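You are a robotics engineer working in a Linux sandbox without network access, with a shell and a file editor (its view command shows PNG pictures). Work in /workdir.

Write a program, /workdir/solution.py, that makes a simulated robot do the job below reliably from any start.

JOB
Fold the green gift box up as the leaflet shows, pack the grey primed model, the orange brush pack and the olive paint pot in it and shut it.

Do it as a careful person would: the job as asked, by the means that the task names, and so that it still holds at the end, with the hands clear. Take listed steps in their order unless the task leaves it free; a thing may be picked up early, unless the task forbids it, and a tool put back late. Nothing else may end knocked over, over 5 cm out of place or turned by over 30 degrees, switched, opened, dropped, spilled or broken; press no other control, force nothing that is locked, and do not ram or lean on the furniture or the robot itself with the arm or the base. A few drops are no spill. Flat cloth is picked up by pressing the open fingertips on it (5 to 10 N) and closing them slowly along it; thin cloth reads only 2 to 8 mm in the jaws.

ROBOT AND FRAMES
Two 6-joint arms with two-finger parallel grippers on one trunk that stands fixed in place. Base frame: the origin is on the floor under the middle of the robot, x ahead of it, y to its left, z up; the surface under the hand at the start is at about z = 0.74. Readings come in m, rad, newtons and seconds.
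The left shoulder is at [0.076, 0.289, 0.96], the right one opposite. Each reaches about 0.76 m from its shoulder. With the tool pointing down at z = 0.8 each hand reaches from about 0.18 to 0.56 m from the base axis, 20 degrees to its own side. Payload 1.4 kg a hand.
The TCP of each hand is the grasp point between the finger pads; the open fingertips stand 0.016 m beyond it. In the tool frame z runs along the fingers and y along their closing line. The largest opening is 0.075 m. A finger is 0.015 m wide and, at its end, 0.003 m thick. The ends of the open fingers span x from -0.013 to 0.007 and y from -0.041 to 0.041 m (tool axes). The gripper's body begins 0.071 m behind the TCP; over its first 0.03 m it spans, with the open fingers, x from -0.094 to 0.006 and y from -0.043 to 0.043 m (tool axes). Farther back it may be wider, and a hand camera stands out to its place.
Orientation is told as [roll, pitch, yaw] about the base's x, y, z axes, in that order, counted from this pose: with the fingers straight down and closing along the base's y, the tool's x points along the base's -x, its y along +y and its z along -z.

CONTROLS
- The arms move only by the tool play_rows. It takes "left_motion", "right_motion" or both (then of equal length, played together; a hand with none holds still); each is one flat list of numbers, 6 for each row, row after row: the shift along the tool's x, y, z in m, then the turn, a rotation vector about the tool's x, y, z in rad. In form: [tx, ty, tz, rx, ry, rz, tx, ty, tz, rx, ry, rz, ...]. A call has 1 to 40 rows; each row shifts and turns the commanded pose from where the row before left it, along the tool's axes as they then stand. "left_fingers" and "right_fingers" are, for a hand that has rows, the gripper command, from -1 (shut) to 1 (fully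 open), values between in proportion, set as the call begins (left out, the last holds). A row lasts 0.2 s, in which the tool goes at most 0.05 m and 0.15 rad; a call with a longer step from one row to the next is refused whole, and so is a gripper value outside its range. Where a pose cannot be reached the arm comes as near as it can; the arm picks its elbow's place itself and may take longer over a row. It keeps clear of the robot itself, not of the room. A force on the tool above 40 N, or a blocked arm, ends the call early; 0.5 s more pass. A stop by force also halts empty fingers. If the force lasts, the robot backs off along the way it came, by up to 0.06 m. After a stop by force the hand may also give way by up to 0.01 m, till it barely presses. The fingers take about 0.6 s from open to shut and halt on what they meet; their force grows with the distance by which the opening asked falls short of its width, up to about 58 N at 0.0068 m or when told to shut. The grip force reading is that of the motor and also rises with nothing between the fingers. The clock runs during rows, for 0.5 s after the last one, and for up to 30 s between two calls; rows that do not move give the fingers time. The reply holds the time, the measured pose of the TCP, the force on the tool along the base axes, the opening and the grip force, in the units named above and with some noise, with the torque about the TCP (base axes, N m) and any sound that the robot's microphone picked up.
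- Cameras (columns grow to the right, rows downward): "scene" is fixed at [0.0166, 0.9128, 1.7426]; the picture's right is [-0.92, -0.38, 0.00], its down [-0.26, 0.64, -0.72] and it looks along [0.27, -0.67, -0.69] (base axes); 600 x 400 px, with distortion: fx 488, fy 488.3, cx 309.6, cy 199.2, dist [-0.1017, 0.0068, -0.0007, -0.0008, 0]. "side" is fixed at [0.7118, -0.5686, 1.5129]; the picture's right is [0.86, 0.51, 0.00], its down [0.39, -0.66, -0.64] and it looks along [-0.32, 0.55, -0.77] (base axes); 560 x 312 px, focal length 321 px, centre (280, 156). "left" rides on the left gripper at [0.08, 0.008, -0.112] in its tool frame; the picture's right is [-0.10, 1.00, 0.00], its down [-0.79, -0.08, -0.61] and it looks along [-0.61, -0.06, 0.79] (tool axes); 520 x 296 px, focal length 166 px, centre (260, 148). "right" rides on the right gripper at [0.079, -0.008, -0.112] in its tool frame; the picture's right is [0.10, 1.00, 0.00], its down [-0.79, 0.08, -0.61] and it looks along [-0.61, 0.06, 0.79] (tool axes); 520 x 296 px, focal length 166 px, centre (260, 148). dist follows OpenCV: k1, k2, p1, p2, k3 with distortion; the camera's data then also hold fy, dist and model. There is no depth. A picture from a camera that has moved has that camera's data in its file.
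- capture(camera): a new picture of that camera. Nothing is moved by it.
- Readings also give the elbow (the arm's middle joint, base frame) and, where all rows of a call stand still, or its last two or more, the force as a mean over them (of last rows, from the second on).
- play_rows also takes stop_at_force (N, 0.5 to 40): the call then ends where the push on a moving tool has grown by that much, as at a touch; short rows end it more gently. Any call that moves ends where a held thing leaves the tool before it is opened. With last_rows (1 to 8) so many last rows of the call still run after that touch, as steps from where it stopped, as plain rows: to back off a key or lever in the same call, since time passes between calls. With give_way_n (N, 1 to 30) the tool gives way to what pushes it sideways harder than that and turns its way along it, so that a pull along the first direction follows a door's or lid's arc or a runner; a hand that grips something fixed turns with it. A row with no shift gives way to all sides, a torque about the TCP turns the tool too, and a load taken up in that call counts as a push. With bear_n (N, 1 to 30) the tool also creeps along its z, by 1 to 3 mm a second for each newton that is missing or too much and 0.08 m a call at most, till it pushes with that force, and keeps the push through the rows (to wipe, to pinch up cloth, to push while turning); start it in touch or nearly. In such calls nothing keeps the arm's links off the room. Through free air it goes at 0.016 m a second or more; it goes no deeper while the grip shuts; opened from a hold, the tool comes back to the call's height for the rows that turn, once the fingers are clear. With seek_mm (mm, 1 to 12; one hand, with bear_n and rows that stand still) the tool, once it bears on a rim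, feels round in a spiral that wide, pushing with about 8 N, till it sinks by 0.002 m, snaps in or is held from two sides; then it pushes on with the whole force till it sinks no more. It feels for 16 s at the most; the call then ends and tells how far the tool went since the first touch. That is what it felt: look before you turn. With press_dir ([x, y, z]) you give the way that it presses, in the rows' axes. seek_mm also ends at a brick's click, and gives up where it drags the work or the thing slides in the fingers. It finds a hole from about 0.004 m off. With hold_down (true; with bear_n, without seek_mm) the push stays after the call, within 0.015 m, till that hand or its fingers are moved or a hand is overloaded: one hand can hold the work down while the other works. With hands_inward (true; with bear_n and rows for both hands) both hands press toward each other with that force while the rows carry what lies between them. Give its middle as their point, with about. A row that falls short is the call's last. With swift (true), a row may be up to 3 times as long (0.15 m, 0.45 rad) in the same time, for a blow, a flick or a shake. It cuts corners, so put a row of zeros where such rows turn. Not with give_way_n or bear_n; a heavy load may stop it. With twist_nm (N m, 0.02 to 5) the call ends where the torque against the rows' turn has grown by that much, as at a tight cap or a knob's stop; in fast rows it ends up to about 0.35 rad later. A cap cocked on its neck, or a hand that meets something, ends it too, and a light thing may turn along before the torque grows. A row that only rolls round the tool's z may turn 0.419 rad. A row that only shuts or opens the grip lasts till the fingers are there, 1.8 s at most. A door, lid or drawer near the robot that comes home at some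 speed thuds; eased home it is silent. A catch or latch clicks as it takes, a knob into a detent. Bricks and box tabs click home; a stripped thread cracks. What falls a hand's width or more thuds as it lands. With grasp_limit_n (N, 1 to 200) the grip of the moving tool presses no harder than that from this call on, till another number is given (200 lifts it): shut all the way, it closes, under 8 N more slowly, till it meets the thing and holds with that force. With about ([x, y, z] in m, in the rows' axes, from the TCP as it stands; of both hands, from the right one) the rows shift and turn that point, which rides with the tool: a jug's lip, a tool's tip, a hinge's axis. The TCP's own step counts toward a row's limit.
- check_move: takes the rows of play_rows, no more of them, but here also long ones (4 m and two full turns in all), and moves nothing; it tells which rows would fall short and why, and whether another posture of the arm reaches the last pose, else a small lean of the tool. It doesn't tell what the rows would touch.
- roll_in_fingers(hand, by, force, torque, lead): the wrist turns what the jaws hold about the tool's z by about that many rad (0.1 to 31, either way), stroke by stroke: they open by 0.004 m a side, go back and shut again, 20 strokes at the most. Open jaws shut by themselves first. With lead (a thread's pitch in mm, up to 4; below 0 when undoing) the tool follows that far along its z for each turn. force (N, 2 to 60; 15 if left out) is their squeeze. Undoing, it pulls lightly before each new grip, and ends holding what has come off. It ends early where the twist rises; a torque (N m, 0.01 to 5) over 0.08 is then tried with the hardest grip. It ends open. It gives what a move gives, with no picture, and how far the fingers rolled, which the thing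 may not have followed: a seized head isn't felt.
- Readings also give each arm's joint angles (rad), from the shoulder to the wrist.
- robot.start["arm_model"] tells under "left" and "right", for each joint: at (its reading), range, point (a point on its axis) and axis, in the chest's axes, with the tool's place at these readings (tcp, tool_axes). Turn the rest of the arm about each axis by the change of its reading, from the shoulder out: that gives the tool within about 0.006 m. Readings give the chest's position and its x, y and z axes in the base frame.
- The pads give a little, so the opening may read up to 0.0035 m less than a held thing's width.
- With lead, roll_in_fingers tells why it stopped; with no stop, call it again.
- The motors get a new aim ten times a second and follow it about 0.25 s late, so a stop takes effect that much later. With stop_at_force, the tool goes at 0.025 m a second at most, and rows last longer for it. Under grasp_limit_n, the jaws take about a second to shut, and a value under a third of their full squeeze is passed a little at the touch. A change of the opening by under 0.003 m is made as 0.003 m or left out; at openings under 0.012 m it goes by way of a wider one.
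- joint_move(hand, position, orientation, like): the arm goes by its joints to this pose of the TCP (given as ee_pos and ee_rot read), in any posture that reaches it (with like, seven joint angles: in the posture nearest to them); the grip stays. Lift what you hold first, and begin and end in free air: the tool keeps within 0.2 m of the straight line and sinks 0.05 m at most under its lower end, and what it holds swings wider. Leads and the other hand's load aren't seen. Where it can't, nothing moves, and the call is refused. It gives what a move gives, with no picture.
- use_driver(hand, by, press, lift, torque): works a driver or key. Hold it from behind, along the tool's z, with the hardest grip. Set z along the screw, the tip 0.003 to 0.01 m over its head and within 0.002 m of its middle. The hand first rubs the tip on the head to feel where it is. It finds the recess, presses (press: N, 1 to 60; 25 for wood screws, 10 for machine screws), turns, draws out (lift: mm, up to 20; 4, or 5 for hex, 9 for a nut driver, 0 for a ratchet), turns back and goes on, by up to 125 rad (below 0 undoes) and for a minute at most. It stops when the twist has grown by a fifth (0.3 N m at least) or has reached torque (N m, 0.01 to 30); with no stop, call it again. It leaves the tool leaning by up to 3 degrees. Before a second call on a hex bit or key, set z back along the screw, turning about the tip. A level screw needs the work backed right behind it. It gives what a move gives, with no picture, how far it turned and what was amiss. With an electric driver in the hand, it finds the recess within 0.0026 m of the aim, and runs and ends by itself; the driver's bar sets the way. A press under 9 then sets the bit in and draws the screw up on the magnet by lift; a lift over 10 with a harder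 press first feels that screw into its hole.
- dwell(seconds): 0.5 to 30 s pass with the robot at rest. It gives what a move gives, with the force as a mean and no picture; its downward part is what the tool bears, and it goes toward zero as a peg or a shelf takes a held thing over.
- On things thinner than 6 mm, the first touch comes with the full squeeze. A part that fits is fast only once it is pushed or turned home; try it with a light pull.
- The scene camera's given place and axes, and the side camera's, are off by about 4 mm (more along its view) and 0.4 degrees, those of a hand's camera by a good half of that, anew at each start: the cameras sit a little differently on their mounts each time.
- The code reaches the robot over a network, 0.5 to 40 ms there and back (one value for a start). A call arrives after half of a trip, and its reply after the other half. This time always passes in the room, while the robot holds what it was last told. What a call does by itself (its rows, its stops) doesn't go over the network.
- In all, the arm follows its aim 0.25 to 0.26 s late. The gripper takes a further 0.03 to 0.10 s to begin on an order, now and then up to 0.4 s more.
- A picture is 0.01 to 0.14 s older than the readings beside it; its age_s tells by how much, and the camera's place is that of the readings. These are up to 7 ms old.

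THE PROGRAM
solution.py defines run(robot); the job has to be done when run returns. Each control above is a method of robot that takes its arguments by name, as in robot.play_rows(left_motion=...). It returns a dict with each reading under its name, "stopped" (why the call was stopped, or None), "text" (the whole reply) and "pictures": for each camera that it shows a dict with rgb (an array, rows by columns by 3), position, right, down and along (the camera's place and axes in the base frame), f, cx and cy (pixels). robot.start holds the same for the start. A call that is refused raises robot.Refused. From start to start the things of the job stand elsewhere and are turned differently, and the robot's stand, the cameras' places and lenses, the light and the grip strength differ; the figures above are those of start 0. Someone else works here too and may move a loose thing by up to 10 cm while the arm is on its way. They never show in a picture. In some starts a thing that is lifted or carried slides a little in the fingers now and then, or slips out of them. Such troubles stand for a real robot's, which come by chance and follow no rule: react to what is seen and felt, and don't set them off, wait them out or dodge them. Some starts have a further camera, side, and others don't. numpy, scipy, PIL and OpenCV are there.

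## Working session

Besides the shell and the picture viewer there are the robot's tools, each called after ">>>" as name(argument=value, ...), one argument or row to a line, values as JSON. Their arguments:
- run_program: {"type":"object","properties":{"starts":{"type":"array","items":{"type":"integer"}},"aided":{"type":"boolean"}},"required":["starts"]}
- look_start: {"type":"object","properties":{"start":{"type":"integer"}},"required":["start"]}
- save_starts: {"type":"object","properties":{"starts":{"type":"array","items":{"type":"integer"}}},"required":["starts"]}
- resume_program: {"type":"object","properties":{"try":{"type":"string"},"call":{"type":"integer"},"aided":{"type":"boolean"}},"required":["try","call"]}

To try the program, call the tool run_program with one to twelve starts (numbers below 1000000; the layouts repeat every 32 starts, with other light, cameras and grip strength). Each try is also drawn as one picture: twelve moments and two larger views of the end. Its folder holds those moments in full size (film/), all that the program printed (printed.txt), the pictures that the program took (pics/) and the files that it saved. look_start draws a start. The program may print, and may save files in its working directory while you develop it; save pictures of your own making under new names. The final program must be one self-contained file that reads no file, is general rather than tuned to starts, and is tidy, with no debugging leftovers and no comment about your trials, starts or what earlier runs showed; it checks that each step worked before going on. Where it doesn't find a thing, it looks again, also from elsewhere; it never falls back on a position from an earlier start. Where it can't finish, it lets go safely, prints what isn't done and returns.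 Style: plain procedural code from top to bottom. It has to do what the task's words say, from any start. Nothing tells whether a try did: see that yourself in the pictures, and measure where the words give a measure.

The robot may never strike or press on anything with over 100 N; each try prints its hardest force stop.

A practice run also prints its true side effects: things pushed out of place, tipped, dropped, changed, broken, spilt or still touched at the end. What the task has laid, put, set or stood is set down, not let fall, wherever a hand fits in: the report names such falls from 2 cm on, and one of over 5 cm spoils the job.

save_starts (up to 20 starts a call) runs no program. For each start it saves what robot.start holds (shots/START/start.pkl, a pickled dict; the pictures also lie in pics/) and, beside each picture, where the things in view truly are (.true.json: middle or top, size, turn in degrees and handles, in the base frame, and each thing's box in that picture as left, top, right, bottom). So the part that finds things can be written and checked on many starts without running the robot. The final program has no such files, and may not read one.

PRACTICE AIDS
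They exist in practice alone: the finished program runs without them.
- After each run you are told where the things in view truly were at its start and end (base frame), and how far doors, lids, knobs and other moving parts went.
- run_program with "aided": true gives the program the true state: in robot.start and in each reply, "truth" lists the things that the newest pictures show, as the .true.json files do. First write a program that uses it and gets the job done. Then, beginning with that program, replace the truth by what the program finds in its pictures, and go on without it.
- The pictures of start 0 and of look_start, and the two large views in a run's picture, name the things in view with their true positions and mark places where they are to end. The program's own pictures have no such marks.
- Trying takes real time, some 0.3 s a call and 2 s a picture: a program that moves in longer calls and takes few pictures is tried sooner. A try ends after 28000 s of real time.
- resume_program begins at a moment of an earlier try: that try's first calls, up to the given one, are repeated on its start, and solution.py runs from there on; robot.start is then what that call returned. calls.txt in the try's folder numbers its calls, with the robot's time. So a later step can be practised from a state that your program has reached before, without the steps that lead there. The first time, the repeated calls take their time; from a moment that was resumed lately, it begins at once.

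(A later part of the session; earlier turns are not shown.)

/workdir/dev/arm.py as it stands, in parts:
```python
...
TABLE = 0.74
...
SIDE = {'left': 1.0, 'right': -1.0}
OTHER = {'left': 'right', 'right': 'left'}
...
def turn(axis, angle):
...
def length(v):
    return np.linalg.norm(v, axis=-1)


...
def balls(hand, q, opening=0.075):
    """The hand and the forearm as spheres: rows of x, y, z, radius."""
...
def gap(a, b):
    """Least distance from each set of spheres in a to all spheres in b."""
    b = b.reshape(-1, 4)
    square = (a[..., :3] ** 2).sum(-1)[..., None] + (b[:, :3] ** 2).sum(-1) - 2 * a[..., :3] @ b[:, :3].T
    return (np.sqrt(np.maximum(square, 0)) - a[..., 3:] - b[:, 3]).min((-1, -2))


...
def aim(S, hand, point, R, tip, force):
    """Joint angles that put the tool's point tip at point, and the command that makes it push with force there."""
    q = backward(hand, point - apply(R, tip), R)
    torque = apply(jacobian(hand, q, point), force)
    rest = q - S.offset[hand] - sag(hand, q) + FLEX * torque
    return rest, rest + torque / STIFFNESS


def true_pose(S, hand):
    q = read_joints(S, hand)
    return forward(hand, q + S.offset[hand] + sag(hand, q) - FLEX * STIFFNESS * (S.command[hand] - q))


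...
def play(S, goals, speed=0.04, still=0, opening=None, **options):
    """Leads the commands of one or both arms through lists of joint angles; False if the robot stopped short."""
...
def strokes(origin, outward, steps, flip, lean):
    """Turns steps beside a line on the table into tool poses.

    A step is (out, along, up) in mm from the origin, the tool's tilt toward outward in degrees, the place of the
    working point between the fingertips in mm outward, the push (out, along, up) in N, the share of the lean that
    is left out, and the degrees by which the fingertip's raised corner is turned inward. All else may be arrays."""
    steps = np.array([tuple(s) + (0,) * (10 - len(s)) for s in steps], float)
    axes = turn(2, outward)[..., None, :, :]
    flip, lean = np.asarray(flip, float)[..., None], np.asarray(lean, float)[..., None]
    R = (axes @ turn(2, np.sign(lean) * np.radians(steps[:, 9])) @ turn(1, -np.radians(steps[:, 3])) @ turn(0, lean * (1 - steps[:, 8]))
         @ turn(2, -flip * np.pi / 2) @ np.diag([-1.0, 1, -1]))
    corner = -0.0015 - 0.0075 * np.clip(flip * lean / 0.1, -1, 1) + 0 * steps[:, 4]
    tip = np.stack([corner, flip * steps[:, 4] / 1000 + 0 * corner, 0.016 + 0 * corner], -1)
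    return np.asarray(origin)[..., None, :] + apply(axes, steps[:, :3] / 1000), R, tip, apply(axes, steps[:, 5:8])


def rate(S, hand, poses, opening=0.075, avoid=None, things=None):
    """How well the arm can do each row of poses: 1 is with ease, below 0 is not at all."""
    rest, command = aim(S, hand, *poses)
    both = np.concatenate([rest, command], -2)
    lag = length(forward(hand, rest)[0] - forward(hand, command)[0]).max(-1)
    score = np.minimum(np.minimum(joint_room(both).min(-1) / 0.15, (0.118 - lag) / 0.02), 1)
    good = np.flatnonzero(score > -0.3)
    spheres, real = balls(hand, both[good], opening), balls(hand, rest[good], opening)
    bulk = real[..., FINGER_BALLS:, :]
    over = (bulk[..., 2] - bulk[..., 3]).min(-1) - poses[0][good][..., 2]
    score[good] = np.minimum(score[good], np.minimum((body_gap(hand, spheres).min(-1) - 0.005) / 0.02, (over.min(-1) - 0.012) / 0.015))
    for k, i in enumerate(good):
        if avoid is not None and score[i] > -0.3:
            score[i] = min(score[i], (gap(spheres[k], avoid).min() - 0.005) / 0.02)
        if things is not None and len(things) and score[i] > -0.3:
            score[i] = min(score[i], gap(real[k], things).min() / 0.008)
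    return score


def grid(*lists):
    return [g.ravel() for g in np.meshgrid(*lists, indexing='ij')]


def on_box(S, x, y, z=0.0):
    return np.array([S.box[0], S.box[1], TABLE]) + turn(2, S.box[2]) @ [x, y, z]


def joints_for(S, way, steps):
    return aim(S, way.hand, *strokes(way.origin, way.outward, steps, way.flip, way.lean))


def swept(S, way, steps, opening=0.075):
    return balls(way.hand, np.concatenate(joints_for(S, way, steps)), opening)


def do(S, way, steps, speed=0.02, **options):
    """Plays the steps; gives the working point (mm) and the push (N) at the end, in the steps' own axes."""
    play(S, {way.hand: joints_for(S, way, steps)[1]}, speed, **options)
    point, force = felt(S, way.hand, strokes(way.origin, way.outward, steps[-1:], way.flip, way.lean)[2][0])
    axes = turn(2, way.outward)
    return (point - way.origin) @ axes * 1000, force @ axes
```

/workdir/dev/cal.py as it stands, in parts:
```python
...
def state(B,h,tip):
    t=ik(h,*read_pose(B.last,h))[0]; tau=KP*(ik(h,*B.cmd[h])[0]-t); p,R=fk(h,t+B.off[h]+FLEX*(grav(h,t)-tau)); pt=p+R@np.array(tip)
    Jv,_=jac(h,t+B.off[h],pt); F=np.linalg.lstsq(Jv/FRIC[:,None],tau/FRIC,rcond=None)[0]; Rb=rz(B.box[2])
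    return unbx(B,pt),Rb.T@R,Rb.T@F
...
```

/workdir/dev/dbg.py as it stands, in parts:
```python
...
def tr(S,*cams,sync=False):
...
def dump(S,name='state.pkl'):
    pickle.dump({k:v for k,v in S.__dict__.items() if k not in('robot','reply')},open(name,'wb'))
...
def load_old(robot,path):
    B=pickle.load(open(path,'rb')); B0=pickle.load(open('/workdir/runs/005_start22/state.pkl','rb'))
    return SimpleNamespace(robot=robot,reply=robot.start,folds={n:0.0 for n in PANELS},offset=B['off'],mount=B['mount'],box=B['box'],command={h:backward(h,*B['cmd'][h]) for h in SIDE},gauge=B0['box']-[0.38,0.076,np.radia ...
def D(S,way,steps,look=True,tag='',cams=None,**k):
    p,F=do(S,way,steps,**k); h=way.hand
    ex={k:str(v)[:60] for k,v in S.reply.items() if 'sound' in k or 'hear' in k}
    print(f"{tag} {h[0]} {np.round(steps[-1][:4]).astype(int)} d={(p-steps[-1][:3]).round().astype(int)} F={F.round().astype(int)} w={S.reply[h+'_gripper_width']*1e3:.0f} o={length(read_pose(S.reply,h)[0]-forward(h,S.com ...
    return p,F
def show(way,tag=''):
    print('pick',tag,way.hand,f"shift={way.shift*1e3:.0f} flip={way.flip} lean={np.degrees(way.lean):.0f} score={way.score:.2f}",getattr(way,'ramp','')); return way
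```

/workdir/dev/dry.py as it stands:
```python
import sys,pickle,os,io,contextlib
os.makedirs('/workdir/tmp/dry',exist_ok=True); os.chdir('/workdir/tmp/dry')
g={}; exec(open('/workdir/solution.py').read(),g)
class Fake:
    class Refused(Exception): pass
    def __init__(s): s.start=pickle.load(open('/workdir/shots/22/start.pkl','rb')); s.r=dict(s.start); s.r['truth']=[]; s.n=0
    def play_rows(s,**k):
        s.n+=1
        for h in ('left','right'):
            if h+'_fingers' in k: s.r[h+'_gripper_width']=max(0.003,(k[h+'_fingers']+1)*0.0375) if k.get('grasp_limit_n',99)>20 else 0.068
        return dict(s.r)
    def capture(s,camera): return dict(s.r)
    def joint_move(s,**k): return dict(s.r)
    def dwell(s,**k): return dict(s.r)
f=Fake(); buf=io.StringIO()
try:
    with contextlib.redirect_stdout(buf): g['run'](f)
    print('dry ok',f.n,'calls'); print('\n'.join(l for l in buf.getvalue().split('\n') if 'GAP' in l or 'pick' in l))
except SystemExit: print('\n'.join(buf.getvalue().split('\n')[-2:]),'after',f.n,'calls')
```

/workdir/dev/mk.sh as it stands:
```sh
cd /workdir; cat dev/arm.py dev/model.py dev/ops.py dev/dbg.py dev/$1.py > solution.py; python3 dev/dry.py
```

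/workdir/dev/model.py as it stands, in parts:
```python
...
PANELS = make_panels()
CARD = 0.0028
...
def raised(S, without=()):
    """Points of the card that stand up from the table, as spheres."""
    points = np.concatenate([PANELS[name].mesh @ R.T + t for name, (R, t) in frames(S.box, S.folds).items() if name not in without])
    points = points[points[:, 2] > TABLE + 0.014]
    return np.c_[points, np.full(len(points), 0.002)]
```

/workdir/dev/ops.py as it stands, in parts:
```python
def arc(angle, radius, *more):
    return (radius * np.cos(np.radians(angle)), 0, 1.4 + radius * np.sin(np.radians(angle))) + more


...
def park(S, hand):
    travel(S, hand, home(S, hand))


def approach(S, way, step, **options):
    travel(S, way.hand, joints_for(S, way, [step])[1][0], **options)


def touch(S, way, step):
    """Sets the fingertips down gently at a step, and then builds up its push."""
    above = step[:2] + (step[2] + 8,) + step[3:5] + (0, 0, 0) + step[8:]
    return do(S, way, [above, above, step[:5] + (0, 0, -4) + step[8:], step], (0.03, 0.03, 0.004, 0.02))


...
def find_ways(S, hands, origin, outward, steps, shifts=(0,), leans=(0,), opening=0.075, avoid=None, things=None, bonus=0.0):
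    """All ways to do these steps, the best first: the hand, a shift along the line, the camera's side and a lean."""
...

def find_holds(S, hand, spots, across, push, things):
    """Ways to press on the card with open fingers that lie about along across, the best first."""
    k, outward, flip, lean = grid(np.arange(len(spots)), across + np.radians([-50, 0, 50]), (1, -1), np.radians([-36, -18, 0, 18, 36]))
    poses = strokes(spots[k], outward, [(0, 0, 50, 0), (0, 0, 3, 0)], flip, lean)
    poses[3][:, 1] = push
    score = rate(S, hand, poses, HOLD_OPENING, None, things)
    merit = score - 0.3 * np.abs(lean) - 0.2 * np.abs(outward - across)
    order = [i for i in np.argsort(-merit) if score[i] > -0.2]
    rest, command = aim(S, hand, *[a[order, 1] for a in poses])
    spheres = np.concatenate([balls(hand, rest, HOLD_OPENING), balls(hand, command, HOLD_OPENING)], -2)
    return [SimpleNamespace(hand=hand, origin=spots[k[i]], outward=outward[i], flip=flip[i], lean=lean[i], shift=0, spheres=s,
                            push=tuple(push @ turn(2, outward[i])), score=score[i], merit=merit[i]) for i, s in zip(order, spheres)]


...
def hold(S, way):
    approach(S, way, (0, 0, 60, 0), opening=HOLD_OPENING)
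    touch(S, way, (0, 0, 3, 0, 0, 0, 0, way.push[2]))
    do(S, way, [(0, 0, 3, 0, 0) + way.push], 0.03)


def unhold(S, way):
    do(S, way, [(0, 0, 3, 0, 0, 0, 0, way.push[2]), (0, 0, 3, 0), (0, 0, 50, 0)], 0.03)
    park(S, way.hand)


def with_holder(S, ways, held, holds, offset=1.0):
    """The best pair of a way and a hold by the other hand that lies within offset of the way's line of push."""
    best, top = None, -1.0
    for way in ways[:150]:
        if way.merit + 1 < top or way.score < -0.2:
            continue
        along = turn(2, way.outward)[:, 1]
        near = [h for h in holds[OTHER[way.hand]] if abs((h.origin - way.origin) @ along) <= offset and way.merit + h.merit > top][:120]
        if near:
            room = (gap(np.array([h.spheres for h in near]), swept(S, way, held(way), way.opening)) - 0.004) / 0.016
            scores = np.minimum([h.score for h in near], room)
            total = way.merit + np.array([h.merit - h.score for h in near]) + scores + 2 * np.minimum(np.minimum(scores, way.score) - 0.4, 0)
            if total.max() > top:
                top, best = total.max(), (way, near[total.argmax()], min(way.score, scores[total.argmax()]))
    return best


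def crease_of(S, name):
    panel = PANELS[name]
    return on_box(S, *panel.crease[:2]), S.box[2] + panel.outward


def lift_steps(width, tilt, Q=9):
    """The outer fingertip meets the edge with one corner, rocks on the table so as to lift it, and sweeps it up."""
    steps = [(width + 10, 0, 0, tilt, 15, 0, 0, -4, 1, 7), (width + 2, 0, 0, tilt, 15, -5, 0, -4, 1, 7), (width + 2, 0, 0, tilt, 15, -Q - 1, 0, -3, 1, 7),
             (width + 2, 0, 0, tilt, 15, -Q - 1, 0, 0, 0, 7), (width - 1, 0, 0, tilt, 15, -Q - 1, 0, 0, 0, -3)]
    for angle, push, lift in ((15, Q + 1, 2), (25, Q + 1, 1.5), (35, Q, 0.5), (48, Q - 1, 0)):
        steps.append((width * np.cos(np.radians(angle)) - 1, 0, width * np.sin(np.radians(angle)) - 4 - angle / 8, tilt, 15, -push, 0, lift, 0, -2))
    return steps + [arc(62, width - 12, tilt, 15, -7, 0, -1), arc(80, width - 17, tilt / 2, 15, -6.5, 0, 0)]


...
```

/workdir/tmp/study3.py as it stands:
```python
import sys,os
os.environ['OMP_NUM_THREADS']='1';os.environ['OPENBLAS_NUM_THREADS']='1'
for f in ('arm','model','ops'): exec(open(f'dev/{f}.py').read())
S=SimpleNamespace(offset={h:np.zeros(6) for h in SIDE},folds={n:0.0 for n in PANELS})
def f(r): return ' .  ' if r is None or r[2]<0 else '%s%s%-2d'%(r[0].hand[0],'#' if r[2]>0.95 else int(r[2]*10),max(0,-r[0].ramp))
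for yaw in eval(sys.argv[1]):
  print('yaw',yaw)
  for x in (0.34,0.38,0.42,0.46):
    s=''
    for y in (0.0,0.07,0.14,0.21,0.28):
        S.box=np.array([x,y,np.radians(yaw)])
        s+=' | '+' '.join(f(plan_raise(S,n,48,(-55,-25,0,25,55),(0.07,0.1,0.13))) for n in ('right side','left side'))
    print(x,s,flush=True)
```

```bash
cd /workdir; python3 - <<'EOF'
s=open('dev/arm.py').read()
s=s.replace('''working point between the fingertips in mm outward, the push (out, along, up) in N, the share of the lean that
    is left out, and the degrees by which the fingertip's raised corner is turned inward. All else may be arrays."""''','''working point between the fingertips in mm outward, and the push (out, along, up) in N. All else may be arrays."""''')
s=s.replace("(10 - len(s))","(8 - len(s))")
a=s.index("    R = (axes @ turn(2, np.sign(lean)"); b=s.index("    corner =")
s=s[:a]+"    R = axes @ turn(1, -np.radians(steps[:, 3])) @ turn(0, lean) @ turn(2, -flip * np.pi / 2) @ np.diag([-1.0, 1, -1])\n"+s[b:]
s=s.replace("steps[:, 5:8]","steps[:, 5:]").replace("(0.118 - lag) / 0.02","(0.108 - lag) / 0.02")
open('dev/arm.py','w').write(s)
s=open('dev/ops.py').read()
s=s.replace("step[3:5] + (0, 0, 0) + step[8:]","step[3:5]").replace("(0, 0, -4) + step[8:]","(0, 0, -4)")
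a=s.index("def lift_steps(")
s=s[:a]+'''def pinch_steps(width):
    """The inner fingertip stands on the card and the outer one lifts the edge as the hand tilts."""
    x = width - 67
    return [(x, 0, 45, -3, -38), (x, 0, 3, -3, -38, 0, 0, -24), (x + 2, 0, 3, -3, -35, -5, 0, -24), (x + 2, 0, 3, 11, -35, -5, 0, -24),
            (x + 3, 0, 3, 22, -34, -5, 0, -20)]


def pinch(S, name, width, shifts):
    steps = pinch_steps(width)
    things = raised(S, [name] + [n for n, p in PANELS.items() if p.parent == name])
    way = show(find_ways(S, SIDE, *crease_of(S, name), steps, shifts, (-24, -12, 0, 12, 24), 0.075, None, things)[0])
    park(S, OTHER[way.hand])
    approach(S, way, steps[0], opening=0.075, grasp_limit_n=200)
    touch(S, way, steps[1])
    D(S, way, steps[2:3], opening=0.064, still=1)
    D(S, way, steps[2:3], opening=0, grasp_limit_n=11, still=3)
    D(S, way, steps[3:4], still=0)
    D(S, way, steps[4:], still=6)
    D(S, way, [steps[4][:5] + (0, 0, -10), steps[4][:5], (width - 64, 0, 50, 0, -38)], opening=0.075)
    return way


def lift_steps(width, tilt, Q=10):
    """The outer fingertip slides over the table under the raised edge and sweeps the flap up."""
    steps = [(width + 12, 0, 0, tilt, 15, 0, 0, -4), (width, 0, 0, tilt, 15, -5, 0, -4), (width - 1, 0, 0, tilt, 15, -Q, 0, -2)]
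    for angle, push, lift in ((12, Q, 1.5), (22, Q, 1.5), (35, Q - 1, 0.5), (48, Q - 2, 0)):
        steps.append((width * np.cos(np.radians(angle)) - 1, 0, width * np.sin(np.radians(angle)) - 5 - angle / 8, tilt, 15, -push, 0, lift))
    return steps + [arc(62, width - 12, tilt, 15, -7, 0, -1), arc(80, width - 17, tilt / 2, 15, -6.5, 0, 0)]


def plan_raise(S, name, width, shifts, depths, push=19):
    origin, outward = crease_of(S, name)
    axes, things = turn(2, outward), raised(S, [name] + [n for n, p in PANELS.items() if p.parent == name])
    ways = []
    for ramp in (-18, -10, -3, 4):
        lift = lift_steps(width, ramp)
        steps = [(width + 12, 0, 50, ramp, 15)] + [lift[i] for i in (0, 2, 4, 6, 8)] + [arc(85, 30, -5)]
        for way in find_ways(S, SIDE, origin, outward, steps, shifts, range(-36, 37, 12), 0.03, None, things, -0.015 * ramp):
            way.ramp = ramp
            ways.append(way)
    ways.sort(key=lambda way: -way.merit)
    spots = np.array([origin + axes @ [-depth, along, 0] for depth in depths for along in (-0.035, 0, 0.035)])
    holds = {hand: find_holds(S, hand, spots, outward + np.pi / 2, axes @ [5, 0, -push], things) for hand in SIDE}
    return with_holder(S, ways, lambda way: way.steps[2:], holds, 0.026)
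'''
s=s.replace("swept(S, way, held(way), way.opening)) - 0.004) / 0.016","swept(S, way, held(way), way.opening)) - 0.012) / 0.016")
open('dev/ops.py','w').write(s)
EOF
cat > dev/e18.py <<'EOF'
def run(robot):
    S=load_old(robot,'/workdir/runs/005_start22/state.pkl'); print(tr(S,'side',sync=True))
    for h in SIDE: park(S,h)
    w=SimpleNamespace(hand='left',origin=on_box(S,0.0,0.05),outward=S.box[2],flip=-1,lean=0.0); out=[]
    for l in (-40,-30,-20,-10,0,10,20,30):
        w.lean=np.radians(l)
        if l==-40: approach(S,w,(0,0,30,0),opening=0)
        touch(S,w,(0,0,3,0,0,0,0,-4)); p,R=true_pose(S,'left'); out.append((round(R[2,0],2),round((p[2]+0.016*R[2,2]-TABLE-CARD)*1e3,1))); do(S,w,[(0,0,20,0)])
    print('tip',[(float(a),float(b)) for a,b in out])
    for name in ('right side','left side'):
        w=pinch(S,name,48,(-40,-20,0,20,40)); tr(S,w.hand,sync=True)
        w2,H,sc=plan_raise(S,name,48,(-55,-25,0,25,55),(0.07,0.1,0.13)); show(w2); show(H); print('pick t',sc,(H.origin-on_box(S,0,0)).round(3))
        park(S,w.hand); w=w2
        hold(S,H); approach(S,w,w.steps[0],opening=0.03,grasp_limit_n=200); L=lift_steps(48,w.ramp)
        touch(S,w,L[0]); do(S,w,L[1:2],speed=0.015)
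        for q in (L[2:3],L[3:5],L[5:7],L[7:]): p,F=D(S,w,q,speed=0.01)
        D(S,w,[arc(85,30,-5)],opening=0,still=2)
        unhold(S,H)
        D(S,w,[arc(a,30,a-90,0,0,0,-6) for a in (95,108,120,130)],still=10)
        do(S,w,[arc(a,30,a-90,0,0,0,-2) for a in (120,108,95,82)])
        do(S,w,[arc(82,30,-8)],opening=0.04,still=2); D(S,w,[(5,0,80,-5)])
        park(S,w.hand); print(tr(S,'side',sync=True)); dump(S,name[0]+'.pkl')
EOF
sh dev/mk.sh e18
```

```text
Traceback (most recent call last):
  File "/workdir/dev/dry.py", line 17, in <module>
    with contextlib.redirect_stdout(buf): g['run'](f)
                                          ~~~~~~~~^^^
  File "<string>", line 496, in run
TypeError: cannot unpack non-iterable NoneType object
```

```bash
cd /workdir; python3 - <<'EOF'
s=open('dev/ops.py').read()
a=s.index("def find_holds("); b=s.index("def with_holder(")
s=s[:a]+'''def find_holds(S, hand, spots, lines, push, things, opening=0.06, ends=None):
    """Ways to press on the card with fingers that lie along one of lines, the best first; with ends, to slide there too."""
    k, line, flip, lean = grid(np.arange(len(spots)), np.arange(len(lines)), (1, -1), np.radians([-36, -18, 0, 18, 36]))
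    outward = np.array(lines)[line]
    poses = strokes(spots[k], outward, [(0, 0, 50, 0), (0, 0, 3, 0)] + [(0, 0, 3, 0), (0, 0, 50, 0)] * (ends is not None), flip, lean)
    poses[3][:, 1:3] = push
    if ends is not None:
        poses[0][:, 2:] += (ends - spots)[k, None]
    score = rate(S, hand, poses, opening, None, things)
    merit = score - 0.3 * np.abs(lean) - 0.1 * (line > 0)
    order = [i for i in np.argsort(-merit) if score[i] > -0.2]
    spheres = balls(hand, np.concatenate(aim(S, hand, *[a[order, 1:3] for a in poses]), 1), opening).reshape(len(order), -1, 4) if order else []
    return [SimpleNamespace(hand=hand, origin=spots[k[i]], spot=k[i], outward=outward[i], flip=flip[i], lean=lean[i], shift=0, spheres=s, opening=opening,
                            push=tuple(push @ turn(2, outward[i])), score=score[i], merit=merit[i]) for i, s in zip(order, spheres)]


def hold(S, way):
    approach(S, way, (0, 0, 60, 0), opening=way.opening, grasp_limit_n=30)
    touch(S, way, (0, 0, 3, 0, 0, 0, 0, way.push[2]))
    if any(way.push[:2]):
        do(S, way, [(0, 0, 3, 0, 0) + way.push], 0.03)


def unhold(S, way):
    do(S, way, [(0, 0, 3, 0, 0, 0, 0, way.push[2]), (0, 0, 3, 0), (0, 0, 50, 0)], 0.03)
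    park(S, way.hand)


def plan_slide(S, goal, spots, push=11):
    """Two holds, well apart, with which the hands can slide the card to goal."""
    here, there = [np.array([[box[0], box[1], TABLE] + turn(2, box[2]) @ [x, y, 0] for x, y in spots]) for box in (S.box, goal)]
    holds = {}
    for hand in SIDE:
        best = {}
        for way in find_holds(S, hand, here, np.arange(4) * np.pi / 4, np.array([0, 0, -push]), raised(S), 0.0, there):
            best.setdefault(way.spot, way)
        holds[hand] = list(best.values())
    pairs = [(min(a.merit, b.merit, (gap(a.spheres, b.spheres) - 0.02) / 0.03) + 3 * min(length(a.origin - b.origin), 0.25), i, j)
             for i, a in enumerate(holds['left']) for j, b in enumerate(holds['right']) if length(a.origin - b.origin) > 0.11]
    _, i, j = max(pairs)
    return holds['left'][i], holds['right'][j]


def slide(S, goal, spots):
    ways = plan_slide(S, goal, spots)
    goals = {}
    for way in ways:
        hold(S, show(way))
        x, y = spots[way.spot]
        path = np.array([[box[0], box[1], TABLE] + turn(2, box[2]) @ [x, y, 0] for box in np.linspace(S.box, goal, 6)])
        path = (path - way.origin) @ turn(2, way.outward) * 1000
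        heading = np.gradient(path, axis=0)
        drag = -0.42 * way.push[2] * heading / np.maximum(length(heading), 2)[:, None]
        steps = [(p[0], p[1], 3, 0, 0, f[0], f[1], way.push[2]) for p, f in zip(path, drag)]
        goals[way.hand] = joints_for(S, way, steps + [steps[-1][:5] + way.push, steps[-1][:5], steps[-1][:2] + (50, 0)])[1]
    play(S, goals, [0.015] + [0.006] * 5 + [0.015, 0.025, 0.03])
    S.box = np.array(goal, float)


'''+s[b:]
s=s.replace("spots, outward + np.pi / 2, axes @ [5","spots, outward + np.radians([90, 40, 140]), axes @ [5")
open('dev/ops.py','w').write(s)
s=open('dev/e18.py').read()
s=s.replace("    for name in ('right side'","    slide(S,np.array([0.405,0.11,np.radians(17)]),[(x,y) for x in (-0.05,0.05) for y in (-0.15,-0.1,-0.04,0.04,0.1,0.17,0.24)]); print(tr(S,'side',sync=True)); dump(S,'f.pkl')\n    for name in ('right side'")
open('dev/e18.py','w').write(s)
EOF
sh dev/mk.sh e18
```

```text
Traceback (most recent call last):
  File "/workdir/dev/dry.py", line 17, in <module>
    with contextlib.redirect_stdout(buf): g['run'](f)
                                          ~~~~~~~~^^^
  File "<string>", line 528, in run
TypeError: cannot unpack non-iterable NoneType object
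```

```bash
cd /workdir; sed -i 's/ - 0.012) \/ 0.016/ - 0.008) \/ 0.016/' dev/ops.py; time (python3 tmp/study3.py "(-30,-15,0)" > tmp/o1 & python3 tmp/study3.py "(15,30,45)" > tmp/o2; wait); cat tmp/o1 tmp/o2
```

```text
yaw -30
0.34  | r518 l710 | l93  l710 | l33  l70  | r618  .   | r318  .  
0.38  | r718 l710 | l80  l83  | r618 l03  | r418  .   |  .    .  
0.42  | r818 l93  | r718 l33  | r518  .   | r418  .   |  .    .  
0.46  | r618 l23  | r518  .   | r210  .   |  .    .   |  .    .  
yaw -15
0.34  | l83  l43  | l810 l13  | l810  .   |  .    .   |  .    .  
0.38  | l#0  l63  | l93  l00  | l73   .   |  .    .   |  .    .  
0.42  | r410 l43  | r33   .   | l60   .   |  .    .   |  .    .  
0.46  | r23   .   | r13   .   |  .    .   |  .    .   |  .    .  
yaw 0
0.34  | l618  .   | l610  .   | l610  .   | l410  .   |  .    .  
0.38  | r710  .   | l410  .   | l410  .   | l410  .   |  .    .  
0.42  | l50   .   | l63  r018 | l53   .   | l13   .   |  .    .  
0.46  |  .    .   |  .    .   | l10   .   |  .    .   |  .    .  
yaw 15
0.34  | r83  r43  | l618  .   | l30   .   |  .    .   |  .    .  
0.38  | r#0  r63  | l518  .   | l718  .   | l310 r010 |  .    .  
0.42  | l410 r43  | l610  .   | l510  .   | l03  r118 |  .    .  
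0.46  | l23   .   | l410 r13  | l13   .   |  .   r018 |  .    .  
yaw 30
0.34  | l518 r710 | l618 r80  | l418 r610 | l518 r310 |  .   r00 
0.38  | l718 r710 | l618 r710 | l818 r710 | l218 r510 |  .   r210
0.42  | l818 r93  | l818 r810 | l618 r810 |  .   r710 |  .   r410
0.46  | l618 r23  | l618 r#3  | l318 r93  |  .   r710 |  .    .  
yaw 45
0.34  | l#18 r93  | l#18 r710 | l#18 r#3  | l618 r#3  |  .   r810
0.38  | l#18 r718 | l#18 r#3  | l818 r810 | l518 r810 |  .   r618
0.42  | l#18 r#3  | l#18 r#3  | l518 r810 | l218 r910 |  .    .  
0.46  | l#18 r53  | l818 r#3  | l518 r910 |  .   r118 |  .    .  
real	0m31.709s
user	0m52.478s
sys	0m6.055s
```

```bash
cd /workdir; ls; ls dev; wc -l dev/*.py; cat dev/mk.sh; cat dev/arm.py
```

```text
dev
pics
runs
shots
solution.py
start0
tmp
arm.py
base.py
cal.py
dbg.py
dry.py
e1.py
e10.py
e11.py
e12.py
e13.py
e14.py
e15.py
e16.py
e17.py
e18.py
e19.py
e2.py
e3.py
e4.py
e5.py
e6.py
e7.py
e8.py
e9.py
kin.py
mk.sh
model.py
mont.py
ops.py
vis.py
  254 dev/arm.py
   60 dev/base.py
  185 dev/cal.py
   29 dev/dbg.py
   19 dev/dry.py
   17 dev/e1.py
   21 dev/e10.py
   30 dev/e11.py
   26 dev/e12.py
   14 dev/e13.py
   10 dev/e14.py
   31 dev/e15.py
   17 dev/e16.py
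   24 dev/e17.py
   23 dev/e18.py
   17 dev/e19.py
   23 dev/e2.py
    2 dev/e3.py
   17 dev/e4.py
   24 dev/e5.py
   23 dev/e6.py
   12 dev/e7.py
   13 dev/e8.py
   26 dev/e9.py
    2 dev/kin.py
   52 dev/model.py
   15 dev/mont.py
  180 dev/ops.py
   51 dev/vis.py
 1217 total
cd /workdir; cat dev/arm.py dev/model.py dev/ops.py dev/dbg.py dev/$1.py > solution.py; python3 dev/dry.py
import time, pickle, os
from types import SimpleNamespace
import cv2
import numpy as np
from scipy.optimize import least_squares
from scipy.spatial.transform import Rotation
np.set_printoptions(precision=3, suppress=True, linewidth=200)

TABLE = 0.74
UP = np.array([0.0, 0.0, 1.0])
SIDE = {'left': 1.0, 'right': -1.0}
OTHER = {'left': 'right', 'right': 'left'}
LOW = np.array([-2.5, -1.536, -1.536, -1.536, -1.536, -2.059])
HIGH = np.array([2.5, 2.059, 1.483, 1.536, 1.536, 2.059])
STIFFNESS = np.array([80.0, 80, 80, 10, 10, 10])
FRICTION = np.array([0.6, 0.8, 0.8, 0.08, 0.08, 0.08])
FLEX = np.array([0, 0.0008, 0.0012, 0.010, 0.008, 0])
LINK_WEIGHTS = np.array([1.47, 0.98, 0.47, 0.4, 0.5]) * 9.81
WRIST_TO_TCP = np.array([0.1663, 0, -0.044])
WRIST_TO_TOOL = np.array([[0, 0, 1.0], [0, 1, 0], [-1, 0, 0]])
HAND_BALLS = np.array([(2, 0, 12, 8, 1), (4, 6, -14, 9, 1), (6, 20, -58, 9, 1), (-35, 12, -25, 12, 1), (-78, 22, -56, 11, 1),
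                       (-19, 40, -88, 10, 2), (-80, 31, -85, 14, 2), (-44, 0, -115, 28, 0), (-43, 0, -156, 33, 0),
                       (8, 0, -133, 10, 0), (42, 0, -124, 10, 0), (90, 0, -123, 15, 0)])
FINGER_BALLS = 8


class GiveUp(Exception):
    pass


def turn(axis, angle):
    angle = np.asarray(angle, float)
    M = np.zeros(angle.shape + (3, 3))
    i, j = (axis + 1) % 3, (axis + 2) % 3
    M[..., axis, axis] = 1
    M[..., i, i] = M[..., j, j] = np.cos(angle)
    M[..., j, i] = np.sin(angle)
    M[..., i, j] = -np.sin(angle)
    return M


def apply(M, v):
    return (M @ np.asarray(v, float)[..., None])[..., 0]


def inverse(M):
    return np.swapaxes(M, -1, -2)


def length(v):
    return np.linalg.norm(v, axis=-1)


def wrap(angle):
    return (angle + np.pi) % (2 * np.pi) - np.pi


def shoulder(hand):
    return np.array([0.06, 0.3 * SIDE[hand], 0.96])


def chain(hand, q):
    """TCP position and axes, and each joint's place and frame, for any array of joint angles."""
    R1 = turn(2, q[..., 0])
    R2 = R1 @ turn(1, q[..., 1])
    R3 = R2 @ turn(1, q[..., 2])
    R4 = R3 @ turn(1, q[..., 3])
    R5 = R4 @ turn(2, q[..., 4])
    R6 = R5 @ turn(0, q[..., 5])
    p2 = shoulder(hand) + R1 @ [0.02, 0, 0]
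    p3 = p2 + R2 @ [0, 0, 0.264]
    p4 = p3 + R3 @ [0.245, 0, 0.06]
    p5 = p4 + R4 @ [0.074, 0, 0]
    places = np.stack([shoulder(hand) + 0 * p2, p2, p3, p4, p5, p5], -2)
    axes = np.stack([R1[..., 2], R1[..., 1], R1[..., 1], R1[..., 1], R4[..., 2], R6[..., 0]], -2)
    return p5 + R6 @ WRIST_TO_TCP, R6 @ WRIST_TO_TOOL, places, axes, (R3, R4, R5)


def forward(hand, q):
    return chain(hand, q)[:2]


def backward(hand, p, R):
    """Joint angles for a pose of the TCP."""
    R6 = R @ WRIST_TO_TOOL.T
    w = p - R6 @ WRIST_TO_TCP - shoulder(hand)
    q1 = np.arctan2(w[..., 1], w[..., 0])
    M = turn(2, -q1) @ R6
    q5 = np.arcsin(np.clip(M[..., 1, 0], -1, 1))
    pitch = np.arctan2(-M[..., 2, 0], M[..., 0, 0])
    N = inverse(turn(1, pitch) @ turn(2, q5)) @ M
    x = np.hypot(w[..., 0], w[..., 1]) - 0.02 - 0.074 * np.cos(pitch)
    z = w[..., 2] + 0.074 * np.sin(pitch)
    upper, fore = 0.264, np.hypot(0.245, 0.06)
    bend = np.arccos(np.clip((x * x + z * z - upper ** 2 - fore ** 2) / (2 * upper * fore), -1, 1))
    q2 = np.arctan2(x, z) - np.arctan2(fore * np.sin(bend), upper + fore * np.cos(bend))
    q3 = bend - np.arctan2(0.245, 0.06)
    return np.stack([q1, q2, q3, pitch - q2 - q3, q5, np.arctan2(N[..., 2, 1], N[..., 1, 1])], -1)


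def joint_room(q):
    """Distance (rad) to the nearest joint limit or to the stretched elbow."""
    return np.minimum(np.minimum(q - LOW, HIGH - q).min(-1), 0.5 * (q[..., 2] + 1.1))


def sag(hand, q):
    """Angles by which the joints give under the arm's own weight, unseen by the motors."""
    _, R, P, A, _ = chain(hand, q)
    centres = np.concatenate([(P[..., 1:4, :] + P[..., 2:5, :]) / 2,
                              P[..., 4:5, :] + R[..., None, :, 2] * np.array([[0.02], [0.085]])], -2)
    carried = np.triu(np.ones((6, 5)), -1) * LINK_WEIGHTS
    lever = carried @ centres - carried.sum(1)[:, None] * P
    return FLEX * (lever[..., 0] * A[..., 1] - lever[..., 1] * A[..., 0])


def jacobian(hand, q, point):
    _, _, P, A, _ = chain(hand, q)
    return np.cross(A, point[..., None, :] - P)


def balls(hand, q, opening=0.075):
    """The hand and the forearm as spheres: rows of x, y, z, radius."""
    p, R, P, _, (R3, R4, R5) = chain(hand, q)
    parts = [(p, R, np.array([x, s * (y + 500 * opening * (kind == 1)), z]) / 1000, r / 1000)
             for x, y, z, r, kind in HAND_BALLS for s in ((1, -1) if kind else (1,))]
    parts += [(P[..., 4, :], R5, (0, 0, -0.005), 0.03), (P[..., 4, :], R5, (0, 0, 0.068), 0.036), (P[..., 3, :], R4, (0.015, 0, 0.005), 0.05)]
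    parts += [(P[..., 2, :], R3, (x, 0, z), r) for x, z, r in ((0.22, 0.06, 0.044), (0.16, 0.057, 0.038), (0.1, 0.05, 0.04), (0.04, 0.05, 0.06))]
    return np.stack([np.concatenate([o + M @ v, np.full(o.shape[:-1] + (1,), r)], -1) for o, M, v, r in parts], -2)


def gap(a, b):
    """Least distance from each set of spheres in a to all spheres in b."""
    b = b.reshape(-1, 4)
    square = (a[..., :3] ** 2).sum(-1)[..., None] + (b[:, :3] ** 2).sum(-1) - 2 * a[..., :3] @ b[:, :3].T
    return (np.sqrt(np.maximum(square, 0)) - a[..., 3:] - b[:, 3]).min((-1, -2))


def body_gap(hand, a):
    d = np.maximum([-0.3, -0.433, 0.797] - a[..., :3], a[..., :3] - [0.163, 0.433, 0.87])
    plate = length(np.maximum(d, 0)) + np.minimum(d.max(-1), 0) - a[..., 3]
    return np.minimum(plate.min(-1), gap(a[..., :-3, :], np.array([0.07, 0.3 * SIDE[hand], 0.93, 0.07])))


def read_pose(reply, hand):
    roll, pitch, yaw = reply[hand + '_ee_rot']
    return np.array(reply[hand + '_ee_pos']), turn(2, yaw) @ turn(1, pitch) @ turn(0, roll) @ np.diag([-1.0, 1, -1])


def read_joints(S, hand):
    return backward(hand, *read_pose(S.reply, hand))


def aim(S, hand, point, R, tip, force):
    """Joint angles that put the tool's point tip at point, and the command that makes it push with force there."""
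    q = backward(hand, point - apply(R, tip), R)
    torque = apply(jacobian(hand, q, point), force)
    rest = q - S.offset[hand] - sag(hand, q) + FLEX * torque
    return rest, rest + torque / STIFFNESS


def true_pose(S, hand):
    q = read_joints(S, hand)
    return forward(hand, q + S.offset[hand] + sag(hand, q) - FLEX * STIFFNESS * (S.command[hand] - q))


def felt(S, hand, tip):
    """Where the tool's point tip is, and the force it pushes with, from how far the joints lag."""
    p, R = true_pose(S, hand)
    q = read_joints(S, hand)
    J = jacobian(hand, q + S.offset[hand], p + R @ tip)
    return p + R @ tip, np.linalg.lstsq(J / FRICTION[:, None], STIFFNESS * (S.command[hand] - q) / FRICTION, rcond=None)[0]


def play(S, goals, speed=0.04, still=0, opening=None, **options):
    """Leads the commands of one or both arms through lists of joint angles; False if the robot stopped short."""
    rows = {hand: [] for hand in goals}
    for k, pace in enumerate(np.broadcast_to(speed, max(len(g) for g in goals.values()))):
        ways = {hand: np.linspace(S.command[hand], g[min(k, len(g) - 1)], 9) for hand, g in goals.items()}
        count = 1
        for hand, way in ways.items():
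            p, R = forward(hand, way)
            count = max(count, 8 * length(np.diff(p, axis=0)).max() / pace,
                        8 * Rotation.from_matrix(inverse(R[:-1]) @ R[1:]).magnitude().max() / 0.14)
        for hand, way in ways.items():
            p, R = forward(hand, np.linspace(way[0], way[-1], int(np.ceil(count)) + 1))
            rows[hand] += np.c_[apply(inverse(R[:-1]), np.diff(p, axis=0)), Rotation.from_matrix(inverse(R[:-1]) @ R[1:]).as_rotvec()].tolist()
            S.command[hand] = way[-1]
    for hand in goals:
        rows[hand] += [[0.0] * 6] * still
        if opening is not None:
            options[hand + '_fingers'] = float(np.clip(opening / 0.0375 - 1, -1, 1))
    for k in range(0, len(rows[hand]), 40):
        S.reply = S.robot.play_rows(**{h + '_motion': sum(r[k:k + 40], []) for h, r in rows.items()}, **options)
        if S.reply['stopped'] or any('out of reach' in key for key in S.reply):
            print('STOP', S.reply['stopped'], {k: v for k, v in S.reply.items() if 'reach' in k})
            raise GiveUp('the arm stopped short')
    return True


def strokes(origin, outward, steps, flip, lean):
    """Turns steps beside a line on the table into tool poses.

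    A step is (out, along, up) in mm from the origin, the tool's tilt toward outward in degrees, the place of the
    working point between the fingertips in mm outward, and the push (out, along, up) in N. All else may be arrays."""
    steps = np.array([tuple(s) + (0,) * (8 - len(s)) for s in steps], float)
    axes = turn(2, outward)[..., None, :, :]
    flip, lean = np.asarray(flip, float)[..., None], np.asarray(lean, float)[..., None]
    R = axes @ turn(1, -np.radians(steps[:, 3])) @ turn(0, lean) @ turn(2, -flip * np.pi / 2) @ np.diag([-1.0, 1, -1])
    corner = -0.0015 - 0.0075 * np.clip(flip * lean / 0.1, -1, 1) + 0 * steps[:, 4]
    tip = np.stack([corner, flip * steps[:, 4] / 1000 + 0 * corner, 0.016 + 0 * corner], -1)
    return np.asarray(origin)[..., None, :] + apply(axes, steps[:, :3] / 1000), R, tip, apply(axes, steps[:, 5:])


def rate(S, hand, poses, opening=0.075, avoid=None, things=None):
    """How well the arm can do each row of poses: 1 is with ease, below 0 is not at all."""
    rest, command = aim(S, hand, *poses)
    both = np.concatenate([rest, command], -2)
    lag = length(forward(hand, rest)[0] - forward(hand, command)[0]).max(-1)
    score = np.minimum(np.minimum(joint_room(both).min(-1) / 0.15, (0.108 - lag) / 0.02), 1)
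    good = np.flatnonzero(score > -0.3)
    spheres, real = balls(hand, both[good], opening), balls(hand, rest[good], opening)
    bulk = real[..., FINGER_BALLS:, :]
    over = (bulk[..., 2] - bulk[..., 3]).min(-1) - poses[0][good][..., 2]
    score[good] = np.minimum(score[good], np.minimum((body_gap(hand, spheres).min(-1) - 0.005) / 0.02, (over.min(-1) - 0.012) / 0.015))
    for k, i in enumerate(good):
        if avoid is not None and score[i] > -0.3:
            score[i] = min(score[i], (gap(spheres[k], avoid).min() - 0.005) / 0.02)
        if things is not None and len(things) and score[i] > -0.3:
            score[i] = min(score[i], gap(real[k], things).min() / 0.008)
    return score


def grid(*lists):
    return [g.ravel() for g in np.meshgrid(*lists, indexing='ij')]


def on_box(S, x, y, z=0.0):
    return np.array([S.box[0], S.box[1], TABLE]) + turn(2, S.box[2]) @ [x, y, z]


def joints_for(S, way, steps):
    return aim(S, way.hand, *strokes(way.origin, way.outward, steps, way.flip, way.lean))


def swept(S, way, steps, opening=0.075):
    return balls(way.hand, np.concatenate(joints_for(S, way, steps)), opening)


def do(S, way, steps, speed=0.02, **options):
    """Plays the steps; gives the working point (mm) and the push (N) at the end, in the steps' own axes."""
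    play(S, {way.hand: joints_for(S, way, steps)[1]}, speed, **options)
    point, force = felt(S, way.hand, strokes(way.origin, way.outward, steps[-1:], way.flip, way.lean)[2][0])
    axes = turn(2, way.outward)
    return (point - way.origin) @ axes * 1000, force @ axes
```

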